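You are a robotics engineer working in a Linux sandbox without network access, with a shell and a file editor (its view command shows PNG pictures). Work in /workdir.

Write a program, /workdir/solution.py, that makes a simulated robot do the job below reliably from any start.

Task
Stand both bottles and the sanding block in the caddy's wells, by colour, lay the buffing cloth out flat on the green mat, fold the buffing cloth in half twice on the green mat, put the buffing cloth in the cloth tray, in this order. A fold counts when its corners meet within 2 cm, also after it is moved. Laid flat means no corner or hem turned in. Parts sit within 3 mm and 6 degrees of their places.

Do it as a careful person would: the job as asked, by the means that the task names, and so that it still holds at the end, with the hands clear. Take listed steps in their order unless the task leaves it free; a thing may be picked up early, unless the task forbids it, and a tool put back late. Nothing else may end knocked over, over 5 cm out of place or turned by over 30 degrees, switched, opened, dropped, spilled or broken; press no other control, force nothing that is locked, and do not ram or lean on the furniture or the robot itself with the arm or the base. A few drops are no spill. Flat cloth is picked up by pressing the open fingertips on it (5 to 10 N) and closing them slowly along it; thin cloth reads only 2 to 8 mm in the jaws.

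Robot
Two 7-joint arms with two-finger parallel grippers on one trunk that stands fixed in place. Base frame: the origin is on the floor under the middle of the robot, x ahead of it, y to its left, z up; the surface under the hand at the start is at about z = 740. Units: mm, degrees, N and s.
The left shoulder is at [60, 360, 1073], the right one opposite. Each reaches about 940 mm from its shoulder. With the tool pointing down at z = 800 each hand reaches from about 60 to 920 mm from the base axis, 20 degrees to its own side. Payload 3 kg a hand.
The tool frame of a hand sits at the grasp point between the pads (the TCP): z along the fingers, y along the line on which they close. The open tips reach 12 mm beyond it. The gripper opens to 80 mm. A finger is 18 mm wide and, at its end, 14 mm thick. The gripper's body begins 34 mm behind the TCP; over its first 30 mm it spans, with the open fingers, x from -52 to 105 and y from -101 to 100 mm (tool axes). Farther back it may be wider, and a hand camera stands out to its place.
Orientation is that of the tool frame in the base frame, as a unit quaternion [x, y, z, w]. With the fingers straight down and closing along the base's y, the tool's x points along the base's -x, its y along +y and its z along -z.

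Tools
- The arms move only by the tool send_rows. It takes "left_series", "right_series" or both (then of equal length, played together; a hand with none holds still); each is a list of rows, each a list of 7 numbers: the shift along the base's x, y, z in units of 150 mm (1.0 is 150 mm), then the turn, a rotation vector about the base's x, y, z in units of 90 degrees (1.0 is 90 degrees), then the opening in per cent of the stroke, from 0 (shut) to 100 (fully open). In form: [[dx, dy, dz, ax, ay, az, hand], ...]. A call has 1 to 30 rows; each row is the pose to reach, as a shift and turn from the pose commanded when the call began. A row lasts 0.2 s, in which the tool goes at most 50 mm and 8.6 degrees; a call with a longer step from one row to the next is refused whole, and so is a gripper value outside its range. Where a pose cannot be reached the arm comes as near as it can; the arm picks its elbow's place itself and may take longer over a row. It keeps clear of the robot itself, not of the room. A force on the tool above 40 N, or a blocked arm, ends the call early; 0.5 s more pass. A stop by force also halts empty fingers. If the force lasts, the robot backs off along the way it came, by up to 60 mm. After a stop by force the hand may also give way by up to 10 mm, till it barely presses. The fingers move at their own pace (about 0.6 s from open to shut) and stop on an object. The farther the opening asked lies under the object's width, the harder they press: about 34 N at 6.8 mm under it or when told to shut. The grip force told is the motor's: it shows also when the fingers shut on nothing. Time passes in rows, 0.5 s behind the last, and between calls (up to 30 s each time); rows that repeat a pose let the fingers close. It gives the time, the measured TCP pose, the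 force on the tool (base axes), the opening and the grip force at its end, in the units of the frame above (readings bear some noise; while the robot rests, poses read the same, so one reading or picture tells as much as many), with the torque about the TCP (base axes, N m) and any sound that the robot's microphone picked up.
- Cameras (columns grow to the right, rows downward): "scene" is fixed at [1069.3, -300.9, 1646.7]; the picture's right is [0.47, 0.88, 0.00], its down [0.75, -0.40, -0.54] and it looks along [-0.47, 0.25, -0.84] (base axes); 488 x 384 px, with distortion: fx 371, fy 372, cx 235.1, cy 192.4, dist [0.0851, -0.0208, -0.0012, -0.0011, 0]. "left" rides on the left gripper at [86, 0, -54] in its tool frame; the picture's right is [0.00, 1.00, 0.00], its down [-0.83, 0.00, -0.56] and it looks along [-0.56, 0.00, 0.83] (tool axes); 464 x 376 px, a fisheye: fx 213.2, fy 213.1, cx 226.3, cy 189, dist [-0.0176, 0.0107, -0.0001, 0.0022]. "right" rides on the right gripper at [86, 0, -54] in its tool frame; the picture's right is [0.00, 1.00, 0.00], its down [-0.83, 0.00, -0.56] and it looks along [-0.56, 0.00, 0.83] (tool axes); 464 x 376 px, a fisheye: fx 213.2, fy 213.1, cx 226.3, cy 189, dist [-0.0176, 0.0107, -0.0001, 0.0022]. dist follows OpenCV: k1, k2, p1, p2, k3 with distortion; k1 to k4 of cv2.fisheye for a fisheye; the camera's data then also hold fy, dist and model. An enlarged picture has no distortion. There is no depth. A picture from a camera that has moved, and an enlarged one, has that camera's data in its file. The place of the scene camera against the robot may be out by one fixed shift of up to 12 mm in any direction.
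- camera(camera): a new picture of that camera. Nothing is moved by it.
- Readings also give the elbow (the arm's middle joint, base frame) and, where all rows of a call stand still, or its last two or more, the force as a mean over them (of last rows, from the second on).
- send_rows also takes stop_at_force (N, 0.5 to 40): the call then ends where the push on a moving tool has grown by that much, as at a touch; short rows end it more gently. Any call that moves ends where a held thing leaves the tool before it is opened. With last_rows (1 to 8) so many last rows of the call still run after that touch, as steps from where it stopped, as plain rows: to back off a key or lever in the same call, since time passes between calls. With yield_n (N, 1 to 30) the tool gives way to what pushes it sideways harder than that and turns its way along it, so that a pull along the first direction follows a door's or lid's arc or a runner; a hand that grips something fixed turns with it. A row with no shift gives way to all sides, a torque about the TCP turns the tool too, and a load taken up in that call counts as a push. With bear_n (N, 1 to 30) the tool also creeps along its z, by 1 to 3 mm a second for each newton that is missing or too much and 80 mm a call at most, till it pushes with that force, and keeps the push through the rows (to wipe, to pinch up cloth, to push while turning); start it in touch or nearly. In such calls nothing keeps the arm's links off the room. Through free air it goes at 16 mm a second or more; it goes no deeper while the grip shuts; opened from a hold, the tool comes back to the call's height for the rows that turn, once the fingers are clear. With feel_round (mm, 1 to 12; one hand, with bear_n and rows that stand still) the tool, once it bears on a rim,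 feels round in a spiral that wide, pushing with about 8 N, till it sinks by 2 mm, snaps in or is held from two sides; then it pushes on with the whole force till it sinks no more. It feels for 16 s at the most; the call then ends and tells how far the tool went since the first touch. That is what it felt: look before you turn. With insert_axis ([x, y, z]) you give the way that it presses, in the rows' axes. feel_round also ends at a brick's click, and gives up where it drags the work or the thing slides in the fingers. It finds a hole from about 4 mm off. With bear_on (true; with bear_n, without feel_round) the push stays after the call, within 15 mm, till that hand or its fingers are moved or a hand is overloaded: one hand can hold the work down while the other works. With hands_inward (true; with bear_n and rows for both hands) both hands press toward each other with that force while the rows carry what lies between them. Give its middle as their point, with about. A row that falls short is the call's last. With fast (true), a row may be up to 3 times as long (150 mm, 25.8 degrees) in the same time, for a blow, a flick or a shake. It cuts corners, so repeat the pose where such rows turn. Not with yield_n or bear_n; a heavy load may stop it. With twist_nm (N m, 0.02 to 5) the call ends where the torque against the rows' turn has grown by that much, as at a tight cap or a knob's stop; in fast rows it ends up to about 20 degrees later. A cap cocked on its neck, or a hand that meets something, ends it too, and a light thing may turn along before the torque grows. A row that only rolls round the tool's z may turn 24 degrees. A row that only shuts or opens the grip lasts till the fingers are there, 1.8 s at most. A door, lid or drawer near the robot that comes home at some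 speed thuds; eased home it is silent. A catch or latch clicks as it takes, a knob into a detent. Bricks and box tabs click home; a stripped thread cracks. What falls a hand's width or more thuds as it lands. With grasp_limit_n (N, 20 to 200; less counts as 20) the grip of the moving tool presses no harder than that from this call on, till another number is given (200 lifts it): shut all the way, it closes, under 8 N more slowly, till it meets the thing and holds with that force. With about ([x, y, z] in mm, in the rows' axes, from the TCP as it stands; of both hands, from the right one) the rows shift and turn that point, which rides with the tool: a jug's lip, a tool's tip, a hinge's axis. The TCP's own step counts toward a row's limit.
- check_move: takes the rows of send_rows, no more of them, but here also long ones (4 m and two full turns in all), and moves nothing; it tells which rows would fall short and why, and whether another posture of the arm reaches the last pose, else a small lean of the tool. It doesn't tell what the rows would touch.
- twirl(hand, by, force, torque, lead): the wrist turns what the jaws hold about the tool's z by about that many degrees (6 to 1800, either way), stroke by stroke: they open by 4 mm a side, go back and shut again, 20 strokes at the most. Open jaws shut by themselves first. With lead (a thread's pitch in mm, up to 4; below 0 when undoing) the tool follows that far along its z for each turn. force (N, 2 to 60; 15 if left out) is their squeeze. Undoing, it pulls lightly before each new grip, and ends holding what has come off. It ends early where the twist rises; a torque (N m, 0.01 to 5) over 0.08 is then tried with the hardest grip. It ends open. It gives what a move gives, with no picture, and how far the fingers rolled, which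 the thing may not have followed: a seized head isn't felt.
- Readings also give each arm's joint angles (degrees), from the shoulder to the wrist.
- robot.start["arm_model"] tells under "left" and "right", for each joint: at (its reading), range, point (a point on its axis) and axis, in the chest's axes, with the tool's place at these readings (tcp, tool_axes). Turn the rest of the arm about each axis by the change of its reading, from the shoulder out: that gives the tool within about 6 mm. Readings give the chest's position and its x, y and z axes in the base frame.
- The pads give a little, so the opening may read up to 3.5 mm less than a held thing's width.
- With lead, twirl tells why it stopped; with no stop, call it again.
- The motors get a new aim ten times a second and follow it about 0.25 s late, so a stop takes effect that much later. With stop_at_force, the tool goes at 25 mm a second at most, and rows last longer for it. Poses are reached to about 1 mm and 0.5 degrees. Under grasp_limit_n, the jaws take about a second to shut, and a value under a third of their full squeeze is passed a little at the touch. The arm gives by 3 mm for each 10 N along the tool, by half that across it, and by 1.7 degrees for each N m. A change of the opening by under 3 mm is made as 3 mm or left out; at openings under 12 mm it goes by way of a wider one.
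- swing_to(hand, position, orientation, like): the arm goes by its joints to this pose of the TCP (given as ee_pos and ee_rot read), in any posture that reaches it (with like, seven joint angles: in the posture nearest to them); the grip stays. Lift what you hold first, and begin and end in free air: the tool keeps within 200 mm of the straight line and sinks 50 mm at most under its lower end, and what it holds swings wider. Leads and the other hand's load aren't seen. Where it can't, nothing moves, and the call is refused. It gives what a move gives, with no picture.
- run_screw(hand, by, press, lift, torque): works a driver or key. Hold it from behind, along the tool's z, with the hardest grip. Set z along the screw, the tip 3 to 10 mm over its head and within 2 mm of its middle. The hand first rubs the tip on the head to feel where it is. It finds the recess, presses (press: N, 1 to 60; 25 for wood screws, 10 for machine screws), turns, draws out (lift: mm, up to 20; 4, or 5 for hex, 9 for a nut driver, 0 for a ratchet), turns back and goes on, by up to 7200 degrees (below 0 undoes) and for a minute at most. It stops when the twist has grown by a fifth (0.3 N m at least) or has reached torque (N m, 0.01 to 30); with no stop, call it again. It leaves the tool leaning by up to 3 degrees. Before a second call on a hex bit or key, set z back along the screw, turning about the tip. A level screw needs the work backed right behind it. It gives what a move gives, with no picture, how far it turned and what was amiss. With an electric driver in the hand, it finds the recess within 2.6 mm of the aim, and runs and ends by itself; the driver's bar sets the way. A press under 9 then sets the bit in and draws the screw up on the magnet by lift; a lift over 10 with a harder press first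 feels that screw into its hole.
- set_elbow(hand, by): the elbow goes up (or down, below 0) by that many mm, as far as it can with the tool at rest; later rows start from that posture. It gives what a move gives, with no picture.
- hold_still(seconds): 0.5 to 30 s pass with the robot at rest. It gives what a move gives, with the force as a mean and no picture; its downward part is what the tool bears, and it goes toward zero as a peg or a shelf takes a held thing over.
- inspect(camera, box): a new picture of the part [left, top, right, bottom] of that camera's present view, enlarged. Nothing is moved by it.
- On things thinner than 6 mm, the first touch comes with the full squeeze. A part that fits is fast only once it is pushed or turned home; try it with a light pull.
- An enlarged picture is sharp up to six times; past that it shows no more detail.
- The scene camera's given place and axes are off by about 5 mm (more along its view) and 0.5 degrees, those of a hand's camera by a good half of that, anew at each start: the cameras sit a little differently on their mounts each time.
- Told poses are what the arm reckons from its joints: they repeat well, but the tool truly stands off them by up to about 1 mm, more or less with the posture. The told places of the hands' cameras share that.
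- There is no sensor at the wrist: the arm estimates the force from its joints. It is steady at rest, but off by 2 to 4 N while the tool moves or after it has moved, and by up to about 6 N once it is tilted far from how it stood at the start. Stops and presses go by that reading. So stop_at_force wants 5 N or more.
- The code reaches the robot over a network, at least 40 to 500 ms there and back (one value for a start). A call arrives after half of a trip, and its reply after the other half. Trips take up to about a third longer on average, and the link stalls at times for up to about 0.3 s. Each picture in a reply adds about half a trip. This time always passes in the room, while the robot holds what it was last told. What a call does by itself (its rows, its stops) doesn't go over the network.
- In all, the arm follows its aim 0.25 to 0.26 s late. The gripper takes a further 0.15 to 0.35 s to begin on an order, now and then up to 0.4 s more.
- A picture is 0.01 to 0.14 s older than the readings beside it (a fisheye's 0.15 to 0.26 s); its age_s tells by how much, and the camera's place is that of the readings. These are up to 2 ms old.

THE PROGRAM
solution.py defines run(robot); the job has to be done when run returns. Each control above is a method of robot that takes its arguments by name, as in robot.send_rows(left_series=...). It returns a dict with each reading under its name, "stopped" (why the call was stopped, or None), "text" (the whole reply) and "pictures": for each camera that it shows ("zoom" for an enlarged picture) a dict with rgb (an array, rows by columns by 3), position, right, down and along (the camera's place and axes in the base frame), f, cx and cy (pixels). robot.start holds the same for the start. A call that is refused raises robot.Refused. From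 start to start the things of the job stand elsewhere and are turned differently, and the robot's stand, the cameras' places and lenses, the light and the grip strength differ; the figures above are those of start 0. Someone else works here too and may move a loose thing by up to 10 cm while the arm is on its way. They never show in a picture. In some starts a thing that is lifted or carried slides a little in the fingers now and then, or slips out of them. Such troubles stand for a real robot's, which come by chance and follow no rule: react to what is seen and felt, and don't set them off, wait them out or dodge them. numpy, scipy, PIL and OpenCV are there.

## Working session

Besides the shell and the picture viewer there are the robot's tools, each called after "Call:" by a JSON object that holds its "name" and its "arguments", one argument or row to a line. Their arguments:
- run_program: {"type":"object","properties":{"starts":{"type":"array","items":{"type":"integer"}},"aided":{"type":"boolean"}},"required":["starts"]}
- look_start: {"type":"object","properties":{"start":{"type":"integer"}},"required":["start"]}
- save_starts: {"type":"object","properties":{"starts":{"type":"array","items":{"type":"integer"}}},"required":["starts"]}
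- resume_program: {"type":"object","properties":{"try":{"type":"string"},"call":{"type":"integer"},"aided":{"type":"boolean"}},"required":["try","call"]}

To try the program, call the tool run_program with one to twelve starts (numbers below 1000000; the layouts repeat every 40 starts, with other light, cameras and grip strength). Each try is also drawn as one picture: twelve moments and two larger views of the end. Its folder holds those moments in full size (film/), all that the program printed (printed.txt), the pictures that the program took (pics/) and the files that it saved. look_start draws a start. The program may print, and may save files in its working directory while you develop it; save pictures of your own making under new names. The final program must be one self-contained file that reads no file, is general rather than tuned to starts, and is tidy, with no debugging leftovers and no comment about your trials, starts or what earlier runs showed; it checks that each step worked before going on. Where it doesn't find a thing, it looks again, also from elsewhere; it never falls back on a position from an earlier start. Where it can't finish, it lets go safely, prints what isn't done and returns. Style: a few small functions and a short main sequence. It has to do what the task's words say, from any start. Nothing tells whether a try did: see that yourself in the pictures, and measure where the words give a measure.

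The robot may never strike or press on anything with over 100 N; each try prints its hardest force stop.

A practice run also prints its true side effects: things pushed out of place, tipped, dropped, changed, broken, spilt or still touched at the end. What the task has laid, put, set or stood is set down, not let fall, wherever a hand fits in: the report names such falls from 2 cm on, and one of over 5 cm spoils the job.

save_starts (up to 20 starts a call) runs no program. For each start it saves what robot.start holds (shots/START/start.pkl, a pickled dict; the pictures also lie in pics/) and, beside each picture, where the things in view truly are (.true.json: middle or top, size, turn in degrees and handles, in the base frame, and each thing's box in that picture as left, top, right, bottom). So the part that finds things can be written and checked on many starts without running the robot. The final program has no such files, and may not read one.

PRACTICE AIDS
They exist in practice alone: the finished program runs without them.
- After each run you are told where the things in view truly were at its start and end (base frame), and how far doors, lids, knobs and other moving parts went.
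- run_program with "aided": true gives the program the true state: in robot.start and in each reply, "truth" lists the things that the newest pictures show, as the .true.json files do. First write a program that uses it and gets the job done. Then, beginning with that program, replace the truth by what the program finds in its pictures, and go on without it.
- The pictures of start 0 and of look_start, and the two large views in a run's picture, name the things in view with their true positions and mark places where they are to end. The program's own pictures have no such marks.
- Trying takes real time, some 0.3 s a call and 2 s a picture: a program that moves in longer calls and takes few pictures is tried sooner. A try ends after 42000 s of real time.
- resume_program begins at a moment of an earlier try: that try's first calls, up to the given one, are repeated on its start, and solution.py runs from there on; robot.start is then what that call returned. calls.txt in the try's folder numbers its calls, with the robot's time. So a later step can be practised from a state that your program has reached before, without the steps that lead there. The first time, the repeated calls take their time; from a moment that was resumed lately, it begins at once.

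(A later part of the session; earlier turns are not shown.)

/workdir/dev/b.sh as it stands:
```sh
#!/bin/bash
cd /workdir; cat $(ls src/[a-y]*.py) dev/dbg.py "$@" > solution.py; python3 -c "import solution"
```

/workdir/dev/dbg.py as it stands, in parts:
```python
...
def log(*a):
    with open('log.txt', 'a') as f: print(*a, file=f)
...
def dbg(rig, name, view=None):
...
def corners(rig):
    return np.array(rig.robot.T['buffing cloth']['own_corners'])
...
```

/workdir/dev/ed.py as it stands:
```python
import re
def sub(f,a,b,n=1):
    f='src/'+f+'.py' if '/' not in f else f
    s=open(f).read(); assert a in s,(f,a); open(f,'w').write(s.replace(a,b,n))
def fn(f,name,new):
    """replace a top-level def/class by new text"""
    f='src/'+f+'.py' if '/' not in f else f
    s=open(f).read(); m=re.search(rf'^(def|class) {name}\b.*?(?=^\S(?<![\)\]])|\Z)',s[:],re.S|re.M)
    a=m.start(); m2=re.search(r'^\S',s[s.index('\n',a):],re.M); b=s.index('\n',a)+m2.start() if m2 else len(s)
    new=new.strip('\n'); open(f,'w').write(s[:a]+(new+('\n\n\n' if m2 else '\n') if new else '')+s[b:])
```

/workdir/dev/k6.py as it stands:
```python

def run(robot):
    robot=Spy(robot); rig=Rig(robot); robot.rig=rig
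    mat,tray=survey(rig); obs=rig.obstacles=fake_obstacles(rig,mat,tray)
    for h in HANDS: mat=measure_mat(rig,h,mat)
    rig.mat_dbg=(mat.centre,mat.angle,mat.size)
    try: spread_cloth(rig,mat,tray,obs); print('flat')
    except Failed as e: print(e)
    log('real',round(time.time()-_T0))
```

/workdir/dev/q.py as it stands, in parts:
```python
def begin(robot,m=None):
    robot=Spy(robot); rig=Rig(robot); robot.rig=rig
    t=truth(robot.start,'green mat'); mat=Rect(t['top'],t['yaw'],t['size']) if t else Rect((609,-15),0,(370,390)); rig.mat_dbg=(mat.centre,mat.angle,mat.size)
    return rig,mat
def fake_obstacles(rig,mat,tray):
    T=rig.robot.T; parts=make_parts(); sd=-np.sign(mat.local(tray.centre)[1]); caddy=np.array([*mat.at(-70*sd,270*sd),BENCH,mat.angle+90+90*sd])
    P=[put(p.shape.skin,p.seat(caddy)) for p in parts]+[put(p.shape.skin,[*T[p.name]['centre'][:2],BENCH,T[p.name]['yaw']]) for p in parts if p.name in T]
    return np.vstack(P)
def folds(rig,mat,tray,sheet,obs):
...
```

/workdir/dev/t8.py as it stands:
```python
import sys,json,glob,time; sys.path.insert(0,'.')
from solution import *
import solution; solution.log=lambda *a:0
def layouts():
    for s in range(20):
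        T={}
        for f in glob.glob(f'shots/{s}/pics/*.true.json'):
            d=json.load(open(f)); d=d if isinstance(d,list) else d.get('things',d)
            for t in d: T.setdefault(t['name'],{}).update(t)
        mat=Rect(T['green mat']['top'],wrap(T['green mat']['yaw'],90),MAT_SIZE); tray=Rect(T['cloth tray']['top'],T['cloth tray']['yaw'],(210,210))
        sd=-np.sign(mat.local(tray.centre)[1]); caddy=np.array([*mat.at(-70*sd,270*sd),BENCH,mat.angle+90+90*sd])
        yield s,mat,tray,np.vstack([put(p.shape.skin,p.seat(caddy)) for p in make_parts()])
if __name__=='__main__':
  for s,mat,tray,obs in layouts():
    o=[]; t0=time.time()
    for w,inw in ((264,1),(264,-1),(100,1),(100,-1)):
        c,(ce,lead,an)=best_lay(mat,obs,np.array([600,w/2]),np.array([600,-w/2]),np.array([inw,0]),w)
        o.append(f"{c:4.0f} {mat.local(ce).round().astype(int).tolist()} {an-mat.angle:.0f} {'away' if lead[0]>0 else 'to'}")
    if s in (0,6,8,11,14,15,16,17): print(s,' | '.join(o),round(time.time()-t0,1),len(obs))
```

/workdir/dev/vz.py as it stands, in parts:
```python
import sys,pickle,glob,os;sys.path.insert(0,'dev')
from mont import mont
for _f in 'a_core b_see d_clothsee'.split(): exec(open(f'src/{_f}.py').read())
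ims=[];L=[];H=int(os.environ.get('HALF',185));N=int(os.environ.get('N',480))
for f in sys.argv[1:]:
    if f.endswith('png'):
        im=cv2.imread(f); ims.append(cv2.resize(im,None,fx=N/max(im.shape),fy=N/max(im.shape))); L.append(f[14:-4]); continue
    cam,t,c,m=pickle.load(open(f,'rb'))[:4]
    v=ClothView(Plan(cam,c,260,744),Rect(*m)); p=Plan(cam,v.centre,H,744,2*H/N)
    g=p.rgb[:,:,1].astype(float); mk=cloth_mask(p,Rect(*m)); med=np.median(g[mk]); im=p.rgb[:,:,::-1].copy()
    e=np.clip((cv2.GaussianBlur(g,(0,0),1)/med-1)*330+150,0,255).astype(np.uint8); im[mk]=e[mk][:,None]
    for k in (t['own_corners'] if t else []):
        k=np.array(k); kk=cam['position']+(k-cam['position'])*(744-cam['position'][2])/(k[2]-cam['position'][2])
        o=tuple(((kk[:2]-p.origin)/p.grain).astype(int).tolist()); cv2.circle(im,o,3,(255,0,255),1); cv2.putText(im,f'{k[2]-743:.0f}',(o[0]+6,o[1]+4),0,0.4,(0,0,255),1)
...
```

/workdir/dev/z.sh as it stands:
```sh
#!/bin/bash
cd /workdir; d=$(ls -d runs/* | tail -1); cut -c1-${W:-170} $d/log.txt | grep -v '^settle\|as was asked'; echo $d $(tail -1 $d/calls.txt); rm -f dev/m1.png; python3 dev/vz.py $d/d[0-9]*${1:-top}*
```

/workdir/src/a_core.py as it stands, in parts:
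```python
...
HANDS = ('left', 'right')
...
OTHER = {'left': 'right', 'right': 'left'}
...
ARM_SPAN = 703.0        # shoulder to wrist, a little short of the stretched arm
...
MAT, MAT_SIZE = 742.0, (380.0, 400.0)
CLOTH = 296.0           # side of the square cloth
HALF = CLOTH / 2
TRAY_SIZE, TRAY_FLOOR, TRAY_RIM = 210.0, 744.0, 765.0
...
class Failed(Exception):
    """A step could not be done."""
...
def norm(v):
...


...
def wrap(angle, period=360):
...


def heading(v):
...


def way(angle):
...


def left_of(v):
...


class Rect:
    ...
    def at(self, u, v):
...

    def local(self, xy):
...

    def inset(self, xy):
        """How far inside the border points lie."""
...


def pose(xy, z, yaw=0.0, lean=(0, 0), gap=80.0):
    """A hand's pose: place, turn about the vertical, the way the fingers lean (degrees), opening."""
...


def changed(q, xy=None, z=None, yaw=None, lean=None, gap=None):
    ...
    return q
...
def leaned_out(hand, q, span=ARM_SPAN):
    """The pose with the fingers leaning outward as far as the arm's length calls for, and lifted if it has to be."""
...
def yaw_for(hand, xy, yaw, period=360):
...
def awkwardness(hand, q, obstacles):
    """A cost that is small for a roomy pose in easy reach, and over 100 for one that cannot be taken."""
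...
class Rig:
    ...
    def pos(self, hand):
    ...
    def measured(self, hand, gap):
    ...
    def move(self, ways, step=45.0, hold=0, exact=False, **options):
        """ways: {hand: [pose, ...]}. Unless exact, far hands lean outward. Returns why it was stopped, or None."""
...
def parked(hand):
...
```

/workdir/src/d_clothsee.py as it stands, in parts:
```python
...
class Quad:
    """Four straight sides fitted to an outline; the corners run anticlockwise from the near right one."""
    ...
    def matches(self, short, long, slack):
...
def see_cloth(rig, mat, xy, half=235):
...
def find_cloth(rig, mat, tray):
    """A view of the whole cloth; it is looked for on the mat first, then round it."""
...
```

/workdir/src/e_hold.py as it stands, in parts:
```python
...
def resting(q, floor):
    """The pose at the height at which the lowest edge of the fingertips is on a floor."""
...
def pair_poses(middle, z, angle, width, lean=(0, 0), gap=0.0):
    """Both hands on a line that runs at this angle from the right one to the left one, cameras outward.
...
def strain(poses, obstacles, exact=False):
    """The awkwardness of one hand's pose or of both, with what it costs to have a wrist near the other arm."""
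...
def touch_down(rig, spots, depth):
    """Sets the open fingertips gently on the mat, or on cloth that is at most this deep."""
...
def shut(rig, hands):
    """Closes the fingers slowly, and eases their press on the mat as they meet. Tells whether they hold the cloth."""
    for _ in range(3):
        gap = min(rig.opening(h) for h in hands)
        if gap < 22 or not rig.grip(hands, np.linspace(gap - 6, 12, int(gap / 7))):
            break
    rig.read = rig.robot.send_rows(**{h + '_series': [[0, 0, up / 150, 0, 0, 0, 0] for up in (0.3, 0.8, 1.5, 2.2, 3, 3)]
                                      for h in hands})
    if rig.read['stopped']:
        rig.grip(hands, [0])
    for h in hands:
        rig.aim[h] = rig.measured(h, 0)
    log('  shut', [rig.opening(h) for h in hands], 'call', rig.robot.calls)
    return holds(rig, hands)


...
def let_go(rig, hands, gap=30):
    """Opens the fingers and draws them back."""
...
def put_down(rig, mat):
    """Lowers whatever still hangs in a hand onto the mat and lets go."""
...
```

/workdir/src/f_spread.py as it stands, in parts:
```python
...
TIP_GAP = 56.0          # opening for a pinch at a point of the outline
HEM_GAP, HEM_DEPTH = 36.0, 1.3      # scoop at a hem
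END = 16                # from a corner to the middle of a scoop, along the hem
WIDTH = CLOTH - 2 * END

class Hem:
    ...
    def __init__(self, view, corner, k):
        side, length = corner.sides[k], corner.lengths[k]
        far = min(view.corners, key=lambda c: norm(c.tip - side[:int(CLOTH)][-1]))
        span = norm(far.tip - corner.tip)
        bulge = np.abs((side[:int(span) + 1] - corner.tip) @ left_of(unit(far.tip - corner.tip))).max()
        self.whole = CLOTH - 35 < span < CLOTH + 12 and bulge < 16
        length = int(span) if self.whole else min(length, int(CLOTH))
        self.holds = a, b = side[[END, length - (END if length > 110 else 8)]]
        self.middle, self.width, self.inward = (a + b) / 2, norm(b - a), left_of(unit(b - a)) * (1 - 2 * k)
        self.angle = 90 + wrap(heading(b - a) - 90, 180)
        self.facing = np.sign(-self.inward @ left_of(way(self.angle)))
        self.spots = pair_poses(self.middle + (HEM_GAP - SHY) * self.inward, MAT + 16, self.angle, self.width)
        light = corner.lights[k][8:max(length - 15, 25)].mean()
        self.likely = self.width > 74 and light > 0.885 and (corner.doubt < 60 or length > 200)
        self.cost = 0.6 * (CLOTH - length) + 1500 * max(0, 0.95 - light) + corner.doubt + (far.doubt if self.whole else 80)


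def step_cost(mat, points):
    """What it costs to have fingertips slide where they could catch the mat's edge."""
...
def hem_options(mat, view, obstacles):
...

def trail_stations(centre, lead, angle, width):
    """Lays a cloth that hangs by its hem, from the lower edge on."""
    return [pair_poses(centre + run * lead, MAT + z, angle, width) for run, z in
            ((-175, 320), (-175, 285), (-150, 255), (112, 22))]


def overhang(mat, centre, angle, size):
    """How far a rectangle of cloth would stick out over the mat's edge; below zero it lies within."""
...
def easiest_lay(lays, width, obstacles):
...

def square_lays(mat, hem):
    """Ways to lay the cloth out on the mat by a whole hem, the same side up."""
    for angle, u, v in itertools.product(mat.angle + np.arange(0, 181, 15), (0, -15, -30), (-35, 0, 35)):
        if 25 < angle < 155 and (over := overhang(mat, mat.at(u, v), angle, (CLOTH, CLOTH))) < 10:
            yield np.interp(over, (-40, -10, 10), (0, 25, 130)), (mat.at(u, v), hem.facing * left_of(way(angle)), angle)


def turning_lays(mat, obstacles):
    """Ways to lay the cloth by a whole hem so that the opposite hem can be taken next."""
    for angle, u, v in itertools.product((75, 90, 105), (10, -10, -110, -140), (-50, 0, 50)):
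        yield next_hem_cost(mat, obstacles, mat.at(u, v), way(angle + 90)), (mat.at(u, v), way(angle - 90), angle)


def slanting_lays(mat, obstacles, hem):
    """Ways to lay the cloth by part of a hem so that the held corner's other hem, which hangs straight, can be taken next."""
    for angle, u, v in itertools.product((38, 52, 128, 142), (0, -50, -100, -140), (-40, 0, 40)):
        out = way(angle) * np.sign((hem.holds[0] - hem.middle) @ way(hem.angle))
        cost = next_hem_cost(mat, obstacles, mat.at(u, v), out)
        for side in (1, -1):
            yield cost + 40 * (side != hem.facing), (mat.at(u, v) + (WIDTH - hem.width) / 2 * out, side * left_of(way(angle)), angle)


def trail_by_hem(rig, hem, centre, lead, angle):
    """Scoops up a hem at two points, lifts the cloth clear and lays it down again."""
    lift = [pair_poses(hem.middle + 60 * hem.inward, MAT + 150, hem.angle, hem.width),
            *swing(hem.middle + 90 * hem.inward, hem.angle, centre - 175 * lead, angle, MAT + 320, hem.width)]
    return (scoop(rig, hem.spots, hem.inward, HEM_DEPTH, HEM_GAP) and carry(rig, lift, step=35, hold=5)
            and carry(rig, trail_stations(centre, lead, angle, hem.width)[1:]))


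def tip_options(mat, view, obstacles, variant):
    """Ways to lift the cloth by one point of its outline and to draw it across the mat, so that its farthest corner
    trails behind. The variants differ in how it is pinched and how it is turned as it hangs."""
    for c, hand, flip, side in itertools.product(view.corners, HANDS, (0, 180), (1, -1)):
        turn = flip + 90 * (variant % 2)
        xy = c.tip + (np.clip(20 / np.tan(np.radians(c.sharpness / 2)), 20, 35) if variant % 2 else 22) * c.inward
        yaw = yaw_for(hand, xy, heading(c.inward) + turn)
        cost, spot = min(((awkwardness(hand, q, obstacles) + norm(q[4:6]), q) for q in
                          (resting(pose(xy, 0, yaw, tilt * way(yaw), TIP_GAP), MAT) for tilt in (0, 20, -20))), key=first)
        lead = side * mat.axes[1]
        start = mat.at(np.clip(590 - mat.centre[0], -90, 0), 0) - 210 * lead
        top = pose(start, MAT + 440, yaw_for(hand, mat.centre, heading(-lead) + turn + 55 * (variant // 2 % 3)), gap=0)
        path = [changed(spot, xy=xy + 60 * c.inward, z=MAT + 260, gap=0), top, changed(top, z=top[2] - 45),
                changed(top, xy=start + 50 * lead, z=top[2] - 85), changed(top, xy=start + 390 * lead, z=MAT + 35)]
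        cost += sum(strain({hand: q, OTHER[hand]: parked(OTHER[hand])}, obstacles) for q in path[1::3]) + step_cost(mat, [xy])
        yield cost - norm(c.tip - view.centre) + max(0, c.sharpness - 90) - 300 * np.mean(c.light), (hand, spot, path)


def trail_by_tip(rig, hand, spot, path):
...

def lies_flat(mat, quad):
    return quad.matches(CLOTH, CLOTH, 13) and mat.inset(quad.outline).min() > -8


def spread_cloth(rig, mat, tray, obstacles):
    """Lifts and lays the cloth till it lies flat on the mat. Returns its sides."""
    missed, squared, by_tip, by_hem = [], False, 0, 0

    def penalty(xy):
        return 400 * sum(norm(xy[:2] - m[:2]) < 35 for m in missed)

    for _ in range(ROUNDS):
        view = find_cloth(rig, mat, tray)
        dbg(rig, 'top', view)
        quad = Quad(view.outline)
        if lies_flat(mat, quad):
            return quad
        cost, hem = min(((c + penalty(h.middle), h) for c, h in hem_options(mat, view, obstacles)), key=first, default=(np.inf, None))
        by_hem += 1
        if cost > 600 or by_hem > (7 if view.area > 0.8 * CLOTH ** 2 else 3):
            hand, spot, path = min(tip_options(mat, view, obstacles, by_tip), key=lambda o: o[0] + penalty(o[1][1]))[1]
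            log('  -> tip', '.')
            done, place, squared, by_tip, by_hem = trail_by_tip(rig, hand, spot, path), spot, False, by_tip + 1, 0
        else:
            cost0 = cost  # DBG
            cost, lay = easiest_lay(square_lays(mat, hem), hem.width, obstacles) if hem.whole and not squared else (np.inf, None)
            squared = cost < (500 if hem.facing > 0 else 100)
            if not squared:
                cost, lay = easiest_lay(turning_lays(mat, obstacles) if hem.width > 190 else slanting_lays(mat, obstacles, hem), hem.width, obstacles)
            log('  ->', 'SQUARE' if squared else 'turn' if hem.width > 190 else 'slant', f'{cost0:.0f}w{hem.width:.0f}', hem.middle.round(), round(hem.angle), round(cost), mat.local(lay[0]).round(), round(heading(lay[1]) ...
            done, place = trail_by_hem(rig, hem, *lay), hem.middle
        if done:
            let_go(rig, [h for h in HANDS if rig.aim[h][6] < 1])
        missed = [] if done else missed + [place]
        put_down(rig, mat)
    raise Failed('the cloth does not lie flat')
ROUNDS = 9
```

View /workdir/dev/m1.png

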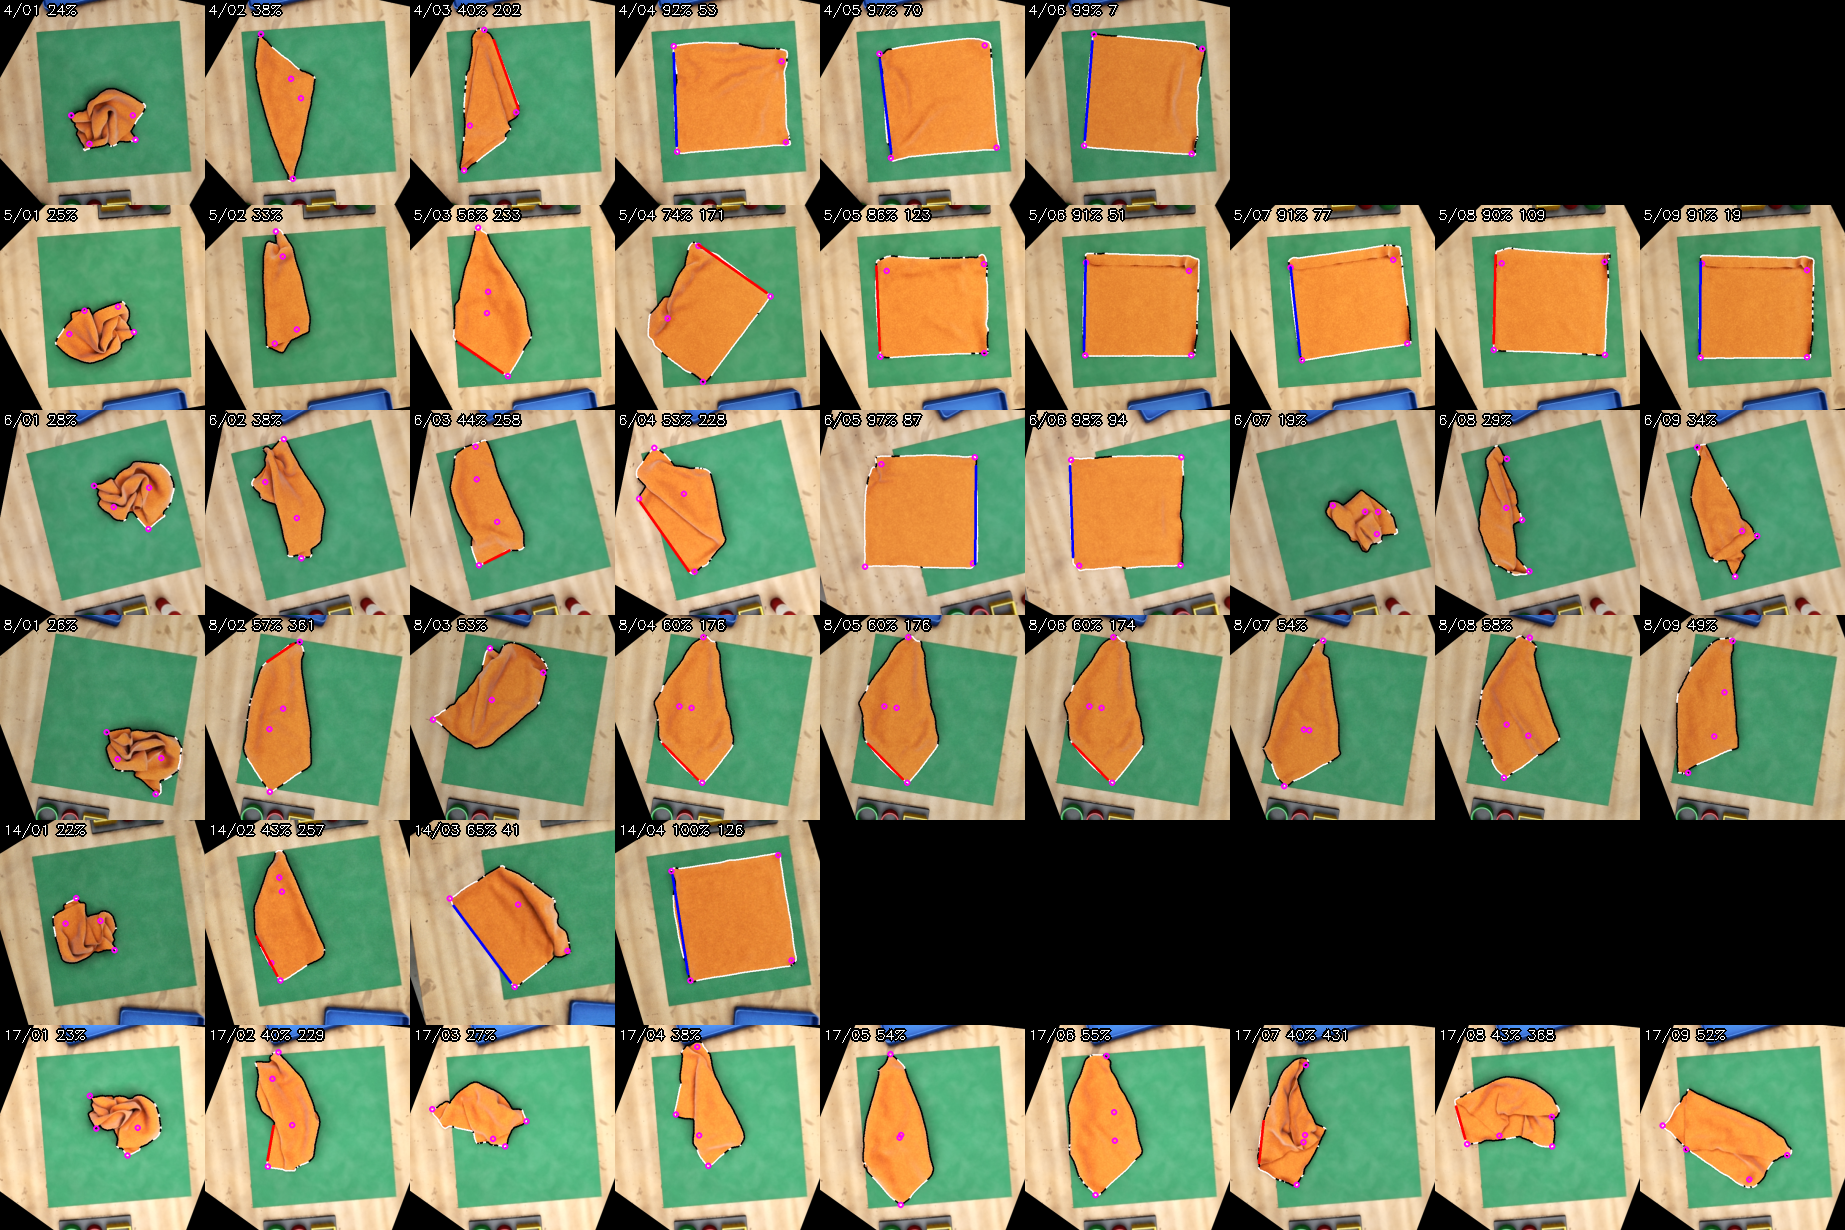

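```bash
cd /workdir && grep -h -A2 "passed its limit" runs/078_start{6,14,17}/log.txt | cut -c1-260 | grep -v '^--'; grep -A3 "STOP call 111" runs/078_start6/log.txt | cut -c1-300; grep -h "NO ROOM" -B1 runs/078_start8/log.txt | head -2; sed -n 100,113p runs/078_start6/calls.txt | tr '\n' ';'; grep -h pressed runs/078_start6/log.txt | tail -6
```

```text
  STOP call 89 stopped in row 3 (right hand): the force on the tool passed its limit at 54 N (the readings are from after the stop); the commanded pose is now the measured one
  STOP call 90 stopped in row 3 (right hand): the held thing left the tool; the commanded pose is now the measured one
  shut [2.9, 9.4] call 91
  STOP call 109 stopped in row 5 (right hand): the force on the tool passed its limit at 60 N (the readings are from after the stop); the commanded pose is now the measured one
  shut [2.4, 2.4] call 110
  STOP call 111 stopped in row 30 (left hand): the arm was blocked (arm near the other arm); the commanded pose is now the measured one
  STOP call 64 stopped in row 1 (left hand): the force on the tool passed its limit at 53 N (the readings are from after the stop); the commanded pose is now the measured one
  shut [2.8, 2.8] call 65
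settle left [38.8, 37.6, -35.9, 61.7, 19.3, 98.7, -9.2] -> [17.7, 33.3, -1.2, 62.4, 0.4, 96.5, -0.1] 1.8 None
  STOP call 42 stopped in row 1 (left hand): the force on the tool passed its limit at 48 N (the readings are from after the stop); the commanded pose is now the measured one
  shut [2.7, 2.2] call 43
settle left [31.1, -38.0, -30.1, 131.3, -18.1, 83.3, 8.9] -> [-9.9, -31.7, 0.6, 132.1, 0.4, 79.6, -9.4] 1.9 None
  STOP call 111 stopped in row 6 (right hand): the force on the tool passed its limit at 54 N (the readings are from after the stop); the commanded pose is now the measured one
  shut [2.2, 2.6] call 112
settle left [41.1, -42.3, -36.8, 131.0, -23.6, 85.5, 13.8] -> [-18.1, -32.0, 7.1, 132.1, 4.0, 79.7, -12.8] 2.5 None
  STOP call 111 stopped in row 30 (left hand): the arm was blocked (arm near the other arm); the commanded pose is now the measured one
d07_top t 326.8 call 119 [79.9, 79.7] [[834, -173, 743], [718, -248, 743], [803, -232, 765], [837, -231, 755]] 0.19
  quad [[824, -261], [914, -197], [803, -132], [663, -249]] [141. 146.] 40.4 28.6
  -> tip .
  -> slant 173w132 [599. 236.] 46 135 [-132.   18.] -142 128
  NO ROOM left [655.0, 274.0, 764.0, -135.0, -11.0, -14.0, 36.0]
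100 278.8 s send_rows;101 279.1 s inspect;102 281.6 s send_rows;103 285.4 s send_rows;104 287.8 s send_rows;105 290.0 s send_rows;106 292.0 s send_rows;107 293.2 s send_rows;108 294.4 s send_rows;109 296.1 s send_rows;110 298.7 s send_rows;111 306.6 s send_rows;112 308.2 s send_rows;113 310.2 s send_rows;  pressed [(0.3, 7.8, -0.29), (1.2, 7.2, 0.07)]
  pressed [(-1.8, 6.1, -0.25), (-1.7, 11.1, -0.31)]
  pressed [(-1.9, 8.4, -0.18), (-1.4, 6.5, 0.06)]
  pressed [(0.4, 6.1, -0.35)]
  pressed [(3.1, 7.6, -0.31)]
  pressed [(0.5, 7.1, -0.07)]
```

```bash
cd /workdir && cat >> src/e_hold.py <<'E'


def stroke(rig, start, goal, hover=0.0):
    """Presses shut fingertips on the cloth and draws its top layer along from one set of poses to another.
    Fingertips that hover a little higher only brush over what stands up."""
    path = {h: [resting(leaned_out(h, q, ARM_SPAN - 8), MAT) for q in np.linspace(start[h], goal[h], 5)] for h in start}
    done = touch_down(rig, {h: poses[0] for h, poses in path.items()}, 5)
    if done:
        raised = {h: rig.pos(h)[2] - poses[0][2] + hover for h, poses in path.items()}
        done = not rig.move({h: [changed(q, z=q[2] + raised[h]) for q in poses] for h, poses in path.items()}, step=8, exact=True)
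    rig.move({h: [changed(rig.measured(h, 0), z=max(rig.pos(h)[2], MAT + 60)), changed(rig.measured(h, 30), z=max(rig.pos(h)[2], MAT + 120))] for h in start}, step=25)
    return done
E
cat > dev/k7.py <<'E'

def look(rig,mat):
    v=see_cloth(rig,mat,mat.at(-30,0)); dbg(rig,'top',v); return v,Quad(v.outline)
def run(robot):
    rig,mat=begin(robot); obs=np.zeros((1,3))
    v,q=look(rig,mat)
    for c in q.corners[:2]:
        p=c+12*np.sign(q.centre[0]-c[0])*mat.axes[0]; out=-mat.axes[1]
        s=pose(p+60*-out,MAT+14,yaw_for('right',p,heading(out)+90,180),gap=0)
        stroke(rig,{'right':s},{'right':changed(s,xy=p+45*out)},3.0)
    v,q=look(rig,mat)
    stroke(rig,pair_poses(q.centre,MAT+14,90,200),pair_poses(q.centre+[-130,0],MAT+14,100,200))
    v,q=look(rig,mat)
    stroke(rig,pair_poses(q.centre,MAT+14,100,200),pair_poses(q.centre+[130,20],MAT+14,85,200))
    v,q=look(rig,mat)
E
dev/b.sh dev/q.py dev/k7.py
```

```text
(no output)
```

Call:
{"name": "resume_program", "arguments": {
  "try": "078_start5",
  "call": 98,
  "aided": true
}}

```text
start 5: the program ran to its end; ended at 398 s after 48 calls; force stops 1, the hardest at 61 N; side effects: none; picture: runs/079_start5/film.png
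truly, at the start (base frame, mm): polish bottle middle [763.0, -383.0, 790.0], turned -50.0 degrees; sealant bottle middle [537.0, -292.0, 786.0], turned -34.0 degrees; sanding block middle [659.0, -336.0, 763.0], turned -30.0 degrees; buffing cloth middle [646.0, 117.0, 762.0], its own corners [[696.0, 48.0, 743.0], [738.0, 115.0, 757.0], [568.0, 120.0, 743.0], [608.0, 59.0, 754.0]], 24% lying open; green mat top [686.0, 50.0, 742.0], turned 86.0 degrees; cloth tray top [773.0, 383.0, 744.0], turned 80.0 degrees; right lamp cluster middle [518.0, -525.0, 804.0], turned 86.0 degrees; red plug middle [621.0, -462.0, 746.0], turned 86.0 degrees; cloth tray middle [773.0, 383.0, 752.0], turned 80.0 degrees; polishing caddy middle [736.0, -225.0, 754.0], turned 176.0 degrees; red plug middle [617.0, -512.0, 746.0], turned 86.0 degrees
truly, at the end (base frame, mm): polish bottle middle [763.0, -383.0, 790.0], turned -50.0 degrees; sealant bottle middle [537.0, -292.0, 786.0], turned -34.0 degrees; sanding block middle [659.0, -336.0, 763.0], turned -30.0 degrees; buffing cloth middle [563.0, -6.0, 751.0], its own corners [[596.0, 22.0, 759.0], [562.0, -178.0, 758.0], [459.0, 64.0, 752.0], [600.0, 161.0, 757.0]], 45% lying open; green mat top [686.0, 50.0, 742.0], turned 86.0 degrees; cloth tray top [773.0, 383.0, 744.0], turned 80.0 degrees; right lamp cluster middle [518.0, -525.0, 804.0], turned 86.0 degrees; wiring chart middle [339.0, -717.0, 930.0], turned 86.0 degrees
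```

```bash
cd /workdir && N=400 HALF=200 dev/z.sh | grep -v "quad\|pressed"
```

```text
d01_top t 287.7 call 6 [79.9, 79.9] [[817, -46, 744], [546, -68, 747], [544, 176, 755], [823, 176, 757]] 0.89
  NO ROOM right [834.0, -22.0, 758.0, -4.0, 25.0, 11.0, 0.0]
d02_top t 332.9 call 23 [79.9, 79.7] [[800, -58, 744], [546, -162, 744], [481, 73, 756], [749, 153, 757]] 0.87
d03_top t 367.8 call 36 [79.9, 79.9] [[590, 23, 755], [561, -177, 757], [459, 64, 752], [600, 161, 757]] 0.44
  STOP call 44 stopped in row 3 (left hand): the force on the tool passed its limit at 61 N (the readings are from after the stop); the commanded pose is now the measured
d04_top t 397.2 call 48 [79.9, 79.9] [[596, 22, 759], [562, -178, 758], [459, 64, 752], [600, 161, 757]] 0.45
runs/079_start5 146 397.6 s inspect
```

View /workdir/dev/m1.png

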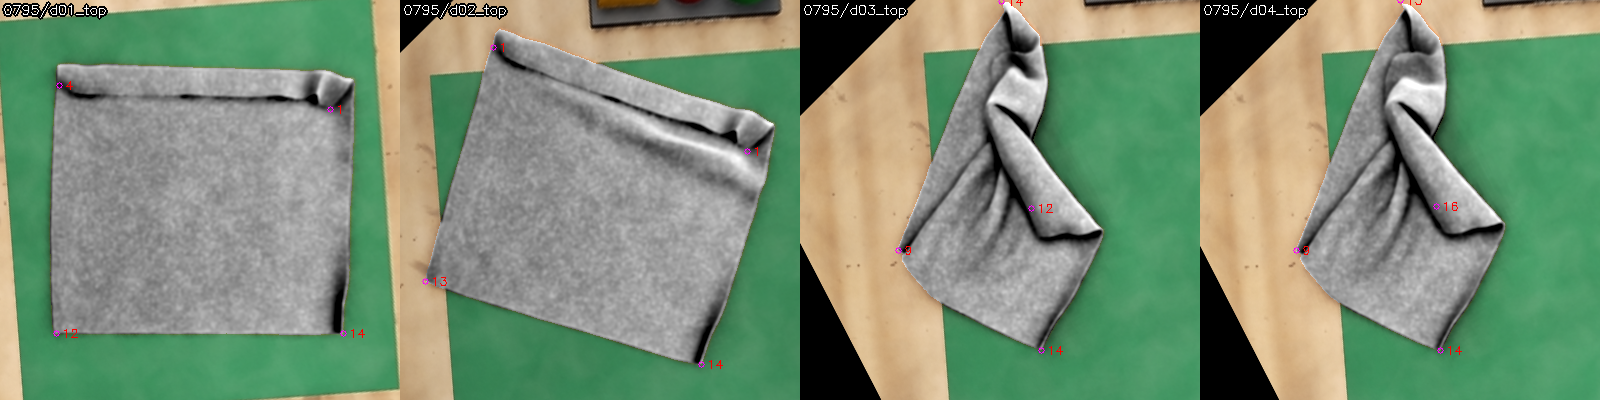

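```bash
cd /workdir && grep -n "grasp_limit" src/*.py dev/[e-k]*.py | cut -c1-140 | head; python3 - <<'E'
import sys,re; sys.path.insert(0,'dev')
from ed import *
s=open('src/e_hold.py').read(); open('src/e_hold.py','w').write(s[:s.index('\n\ndef stroke')])
sub('e_hold',"""for up in (0.3, 0.8, 1.5, 2.2, 3, 3)]
                                      for h in hands})""","""for up in (1, 2, 2, 2.5, 3, 3)]
                                      for h in hands}, grasp_limit_n=30)""")
sub('f_spread',"self.whole = CLOTH - 35 < span","self.whole = CLOTH - 24 < span")
sub('f_spread',"self.holds = a, b = side[[END, length - (END if length > 110 else 8)]]","self.holds = a, b = side[[SPARE, length - SPARE] if self.whole else [END, length - (END if length > 110 else 8)]]")
sub('f_spread',"WIDTH = CLOTH - 2 * END","SPARE = 42              # the same for a whole hem: a grip would leave the corners curled\nWIDTH = CLOTH - 2 * SPARE")
sub('f_spread',"(WIDTH - hem.width) / 2 * out, side * left_of(way(angle)), angle)","(HALF - norm(hem.tip - hem.middle)) * out, side * left_of(way(angle)), angle, 25)")
sub('f_spread',"        self.middle, self.width, self.inward =","        self.tip = corner.tip\n        self.middle, self.width, self.inward =")
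fn('f_spread','trail_stations','''def trail_stations(centre, lead, angle, drag, width):
    """Lays a cloth that hangs by its hem, from the lower edge on. Dragging that edge unrolls what is tucked under it."""
    return [pair_poses(centre + run * lead, MAT + z, angle, width) for run, z in
            ((-150 - drag, 320), (-150 - drag, 285), (-125 - drag, 255), (112, 22))]
''')
fn('f_spread','square_lays','''def square_lays(mat, hem):
    """Ways to lay the cloth out on the mat by a whole hem, the same side up."""
    for angle, u, v, drag in itertools.product(mat.angle + np.arange(30, 151, 15), (0, -15, -30), (-35, 0, 35), (10, 35, 70)):
        if 40 < angle < 140:
            cost = np.interp(overhang(mat, mat.at(u, v), angle, (CLOTH, CLOTH)), (-40, -10, 10, 100), (0, 25, 130, 300))
            yield cost + 0.5 * (70 - drag), (mat.at(u, v), hem.facing * left_of(way(angle)), angle, drag)
''')
sub('f_spread',"(mat.at(u, v), way(angle - 90), angle)","(mat.at(u, v), way(angle - 90), angle, 70)")
sub('f_spread',"itertools.product((75, 90, 105), (10, -10, -110, -140), (-50, 0, 50))","itertools.product(mat.angle + np.array([75, 90, 105]), (0, -15, -110, -140), (-50, -25, 0, 25, 50))")
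sub('f_spread',"def trail_by_hem(rig, hem, centre, lead, angle):","def trail_by_hem(rig, hem, centre, lead, angle, drag):")
sub('f_spread',"centre - 175 * lead","centre - (150 + drag) * lead")
sub('f_spread',"trail_stations(centre, lead, angle, hem.width)","trail_stations(centre, lead, angle, drag, hem.width)")
fn('f_spread','tip_options','''def lane_cost(mat, obstacles, centre, angle):
    """How hard it would be to take the hems that may show once the cloth is drawn out along a line."""
    cost = 2 * max(0, np.abs(mat.local([centre + s * 200 * way(angle) for s in (1, -1)])[:, 1]).max() - 185)
    for side, (run, slant, length, chance) in itertools.product((1, -1), ((-190, 45, 130, 0.6), (190, 165, CLOTH, 0.3))):
        along = way(angle + side * slant)
        middle = centre + run * way(angle) + length / 2 * along
        spots = pair_poses(middle, MAT + 16, 90 + wrap(heading(along) - 90, 180), length - 40, gap=HEM_GAP)
        cost += chance * (min(120, strain(spots, obstacles, True)) + step_cost(mat, [q[:2] for q in spots.values()]) / 2)
    return cost + 0.1 * norm(centre - mat.centre)


def tip_options(mat, view, obstacles, lane, variant):
    """Ways to lift the cloth by one point of its outline and to draw it along a lane, so that its farthest corner
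    trails behind. The variants differ in how it is pinched and how it is turned as it hangs."""
    lead = way(lane[1])
    start = lane[0] - 210 * lead
    for c, hand, flip in itertools.product(view.corners, HANDS, (0, 180)):
        turn = flip + 90 * (variant % 2)
        xy = c.tip + (np.clip(20 / np.tan(np.radians(c.sharpness / 2)), 20, 35) if variant % 2 else 22) * c.inward
        yaw = yaw_for(hand, xy, heading(c.inward) + turn)
        cost, spot = min(((awkwardness(hand, q, obstacles) + norm(q[4:6]), q) for q in
                          (resting(pose(xy, 0, yaw, tilt * way(yaw), TIP_GAP), MAT) for tilt in (0, 20, -20))), key=first)
        top = pose(start, MAT + 440, yaw_for(hand, lane[0], heading(-lead) + turn + 55 * (variant // 2 % 3)), gap=0)
        path = [changed(spot, xy=xy + 60 * c.inward, z=MAT + 260, gap=0), top, changed(top, z=top[2] - 45),
                changed(top, xy=start + 50 * lead, z=top[2] - 85), changed(top, xy=start + 390 * lead, z=MAT + 35)]
        cost += sum(strain({hand: q, OTHER[hand]: parked(OTHER[hand])}, obstacles) for q in path[1::3]) + step_cost(mat, [xy])
        yield cost - norm(c.tip - view.centre) + max(0, c.sharpness - 90) - 300 * np.mean(c.light), (hand, spot, path)
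''')
fn('f_spread','lies_flat','''def lies_flat(mat, view):
    return Quad(view.outline).matches(CLOTH, CLOTH, 14) and np.mean(mat.inset(view.plan.points[view.mask.ravel(), :2]) > 0) > 0.965
''')
fn('f_spread','spread_cloth','''def spread_cloth(rig, mat, tray, obstacles):
    """Lifts and lays the cloth till it lies flat on the mat. Returns its sides."""
    lanes = sorted(((mat.at(u, v), mat.angle + turn) for u in (0, -60, -120, -170) for v in (-50, 0, 50)
                    for turn in (0, 30, -30, 60, -60, 90, -90)), key=lambda lane: lane_cost(mat, obstacles, *lane))
    missed, by_tip, by_hem, by_whole = [], 0, 0, 0

    def penalty(xy):
        return 400 * sum(norm(xy[:2] - m[:2]) < 35 for m in missed)

    for attempt in range(ROUNDS):
        view = find_cloth(rig, mat, tray)
        dbg(rig, 'top', view)
        if lies_flat(mat, view):
            return Quad(view.outline)
        cost, hem = min(((c + penalty(h.middle), h) for c, h in hem_options(mat, view, obstacles)), key=first, default=(np.inf, None))
        by_hem += 1
        if cost > 330 + 5 * attempt or by_hem > (8 if view.area > 0.8 * CLOTH ** 2 else 3):
            lane = lanes[by_tip % 3]
            hand, spot, path = min(tip_options(mat, view, obstacles, lane, by_tip), key=lambda o: o[0] + penalty(o[1][1]))[1]
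            log('  -> tip', '.', mat.local(lane[0]).round(), round(lane[1] - mat.angle))
            done, place, by_tip, by_hem, by_whole = trail_by_tip(rig, hand, spot, path), spot, by_tip + 1, 0, 0
        else:
            by_whole = (by_whole + 1) % 4 if hem.whole else 0
            lays = turning_lays(mat, obstacles) if by_whole else slanting_lays(mat, obstacles, hem)
            if by_whole % 2:
                lays = itertools.chain(square_lays(mat, hem), ((c + (600 if hem.facing > 0 else 80), lay) for c, lay in lays))
            c2, lay = easiest_lay(lays, hem.width, obstacles)
            log('  ->', ('slant', 'SQUARE', 'turn', 'SQUARE')[by_whole], f'{cost:.0f}w{hem.width:.0f}', hem.middle.round(), round(hem.angle), round(c2), mat.local(lay[0]).round(), round(heading(lay[1])), round(lay[2]), lay[3])
            done, place = trail_by_hem(rig, hem, *lay), hem.middle
        if done:
            let_go(rig, [h for h in HANDS if rig.aim[h][6] < 1])
        missed = [] if done else missed + [place]
        put_down(rig, mat)
    raise Failed('the cloth does not lie flat')
ROUNDS = 9
''')
s=open('dev/q.py').read().replace("    return np.vstack(P)","    P.append([[*tray.at(*p),TRAY_RIM] for t in np.linspace(-105,105,15) for e in (-105,105) for p in ((t,e),(e,t))])\n    return np.vstack(P)"); open('dev/q.py','w').write(s)
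E
tail -3 src/f_spread.py; dev/b.sh dev/q.py dev/k6.py; cat > dev/t11.py <<'E'
import sys; sys.path.insert(0,'dev')
from t8 import *
class E: pass
for s,mat,tray,obs in layouts():
    if s not in (0,6,8,11,14,15,16,17): continue
    o=[]; t0=time.time()
    for f,w,b in ((square_lays,212,0),(turning_lays,212,0)):
        e=E(); e.facing=1; e.angle=90; e.width=w
        c,(ce,lead,an,dr)=easiest_lay(f(mat,e) if f is square_lays else f(mat,obs),w,obs); o.append(f"{c:4.0f} {mat.local(ce).round().astype(int).tolist()} {an-mat.angle:.0f} d{dr}")
    L=sorted((round(lane_cost(mat,obs,mat.at(u,v),mat.angle+t)),u,v,t) for u in (0,-60,-120,-170) for v in (-50,0,50) for t in (0,30,-30,60,-60,90,-90))
    print(s,' | '.join(o),L[:3],round(time.time()-t0,1))
E
python3 dev/t11.py
```

```text
ROUNDS = 9
0   24 [0, 0] 90 d70 |   10 [0, 0] 90 d70 [(118, 0, 0, 60), (146, -60, 0, 60), (146, 0, 0, 30)] 0.7
6  199 [0, 0] 150 d35 |   57 [-140, 0] 105 d70 [(114, -170, 0, -60), (150, 0, 50, 30), (158, 0, 0, -30)] 1.4
8   79 [-15, -35] 90 d10 |   29 [-110, -50] 90 d70 [(133, -60, 0, 60), (138, 0, 0, 60), (154, 0, -50, -30)] 1.1
11   48 [0, 0] 90 d35 |   20 [-15, 0] 90 d70 [(105, 0, 0, 60), (126, -60, 0, 60), (142, -170, 0, -60)] 1.1
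14   50 [0, 0] 90 d35 |   22 [0, 0] 90 d70 [(104, 0, 0, 60), (123, -170, 0, -60), (137, -60, 0, 60)] 1.0
15   52 [0, 0] 90 d35 |   17 [-110, -25] 90 d70 [(98, 0, 0, 60), (123, -60, 0, 60), (133, -170, 0, 60)] 1.1
16   81 [-30, -35] 90 d10 |   22 [-110, -50] 90 d70 [(131, -60, 0, 60), (136, 0, 0, 60), (148, 0, -50, -30)] 1.2
17   47 [0, 0] 90 d35 |   19 [-15, 0] 90 d70 [(123, 0, 0, -30), (124, 0, -50, -30), (128, -60, 0, 60)] 0.9
```

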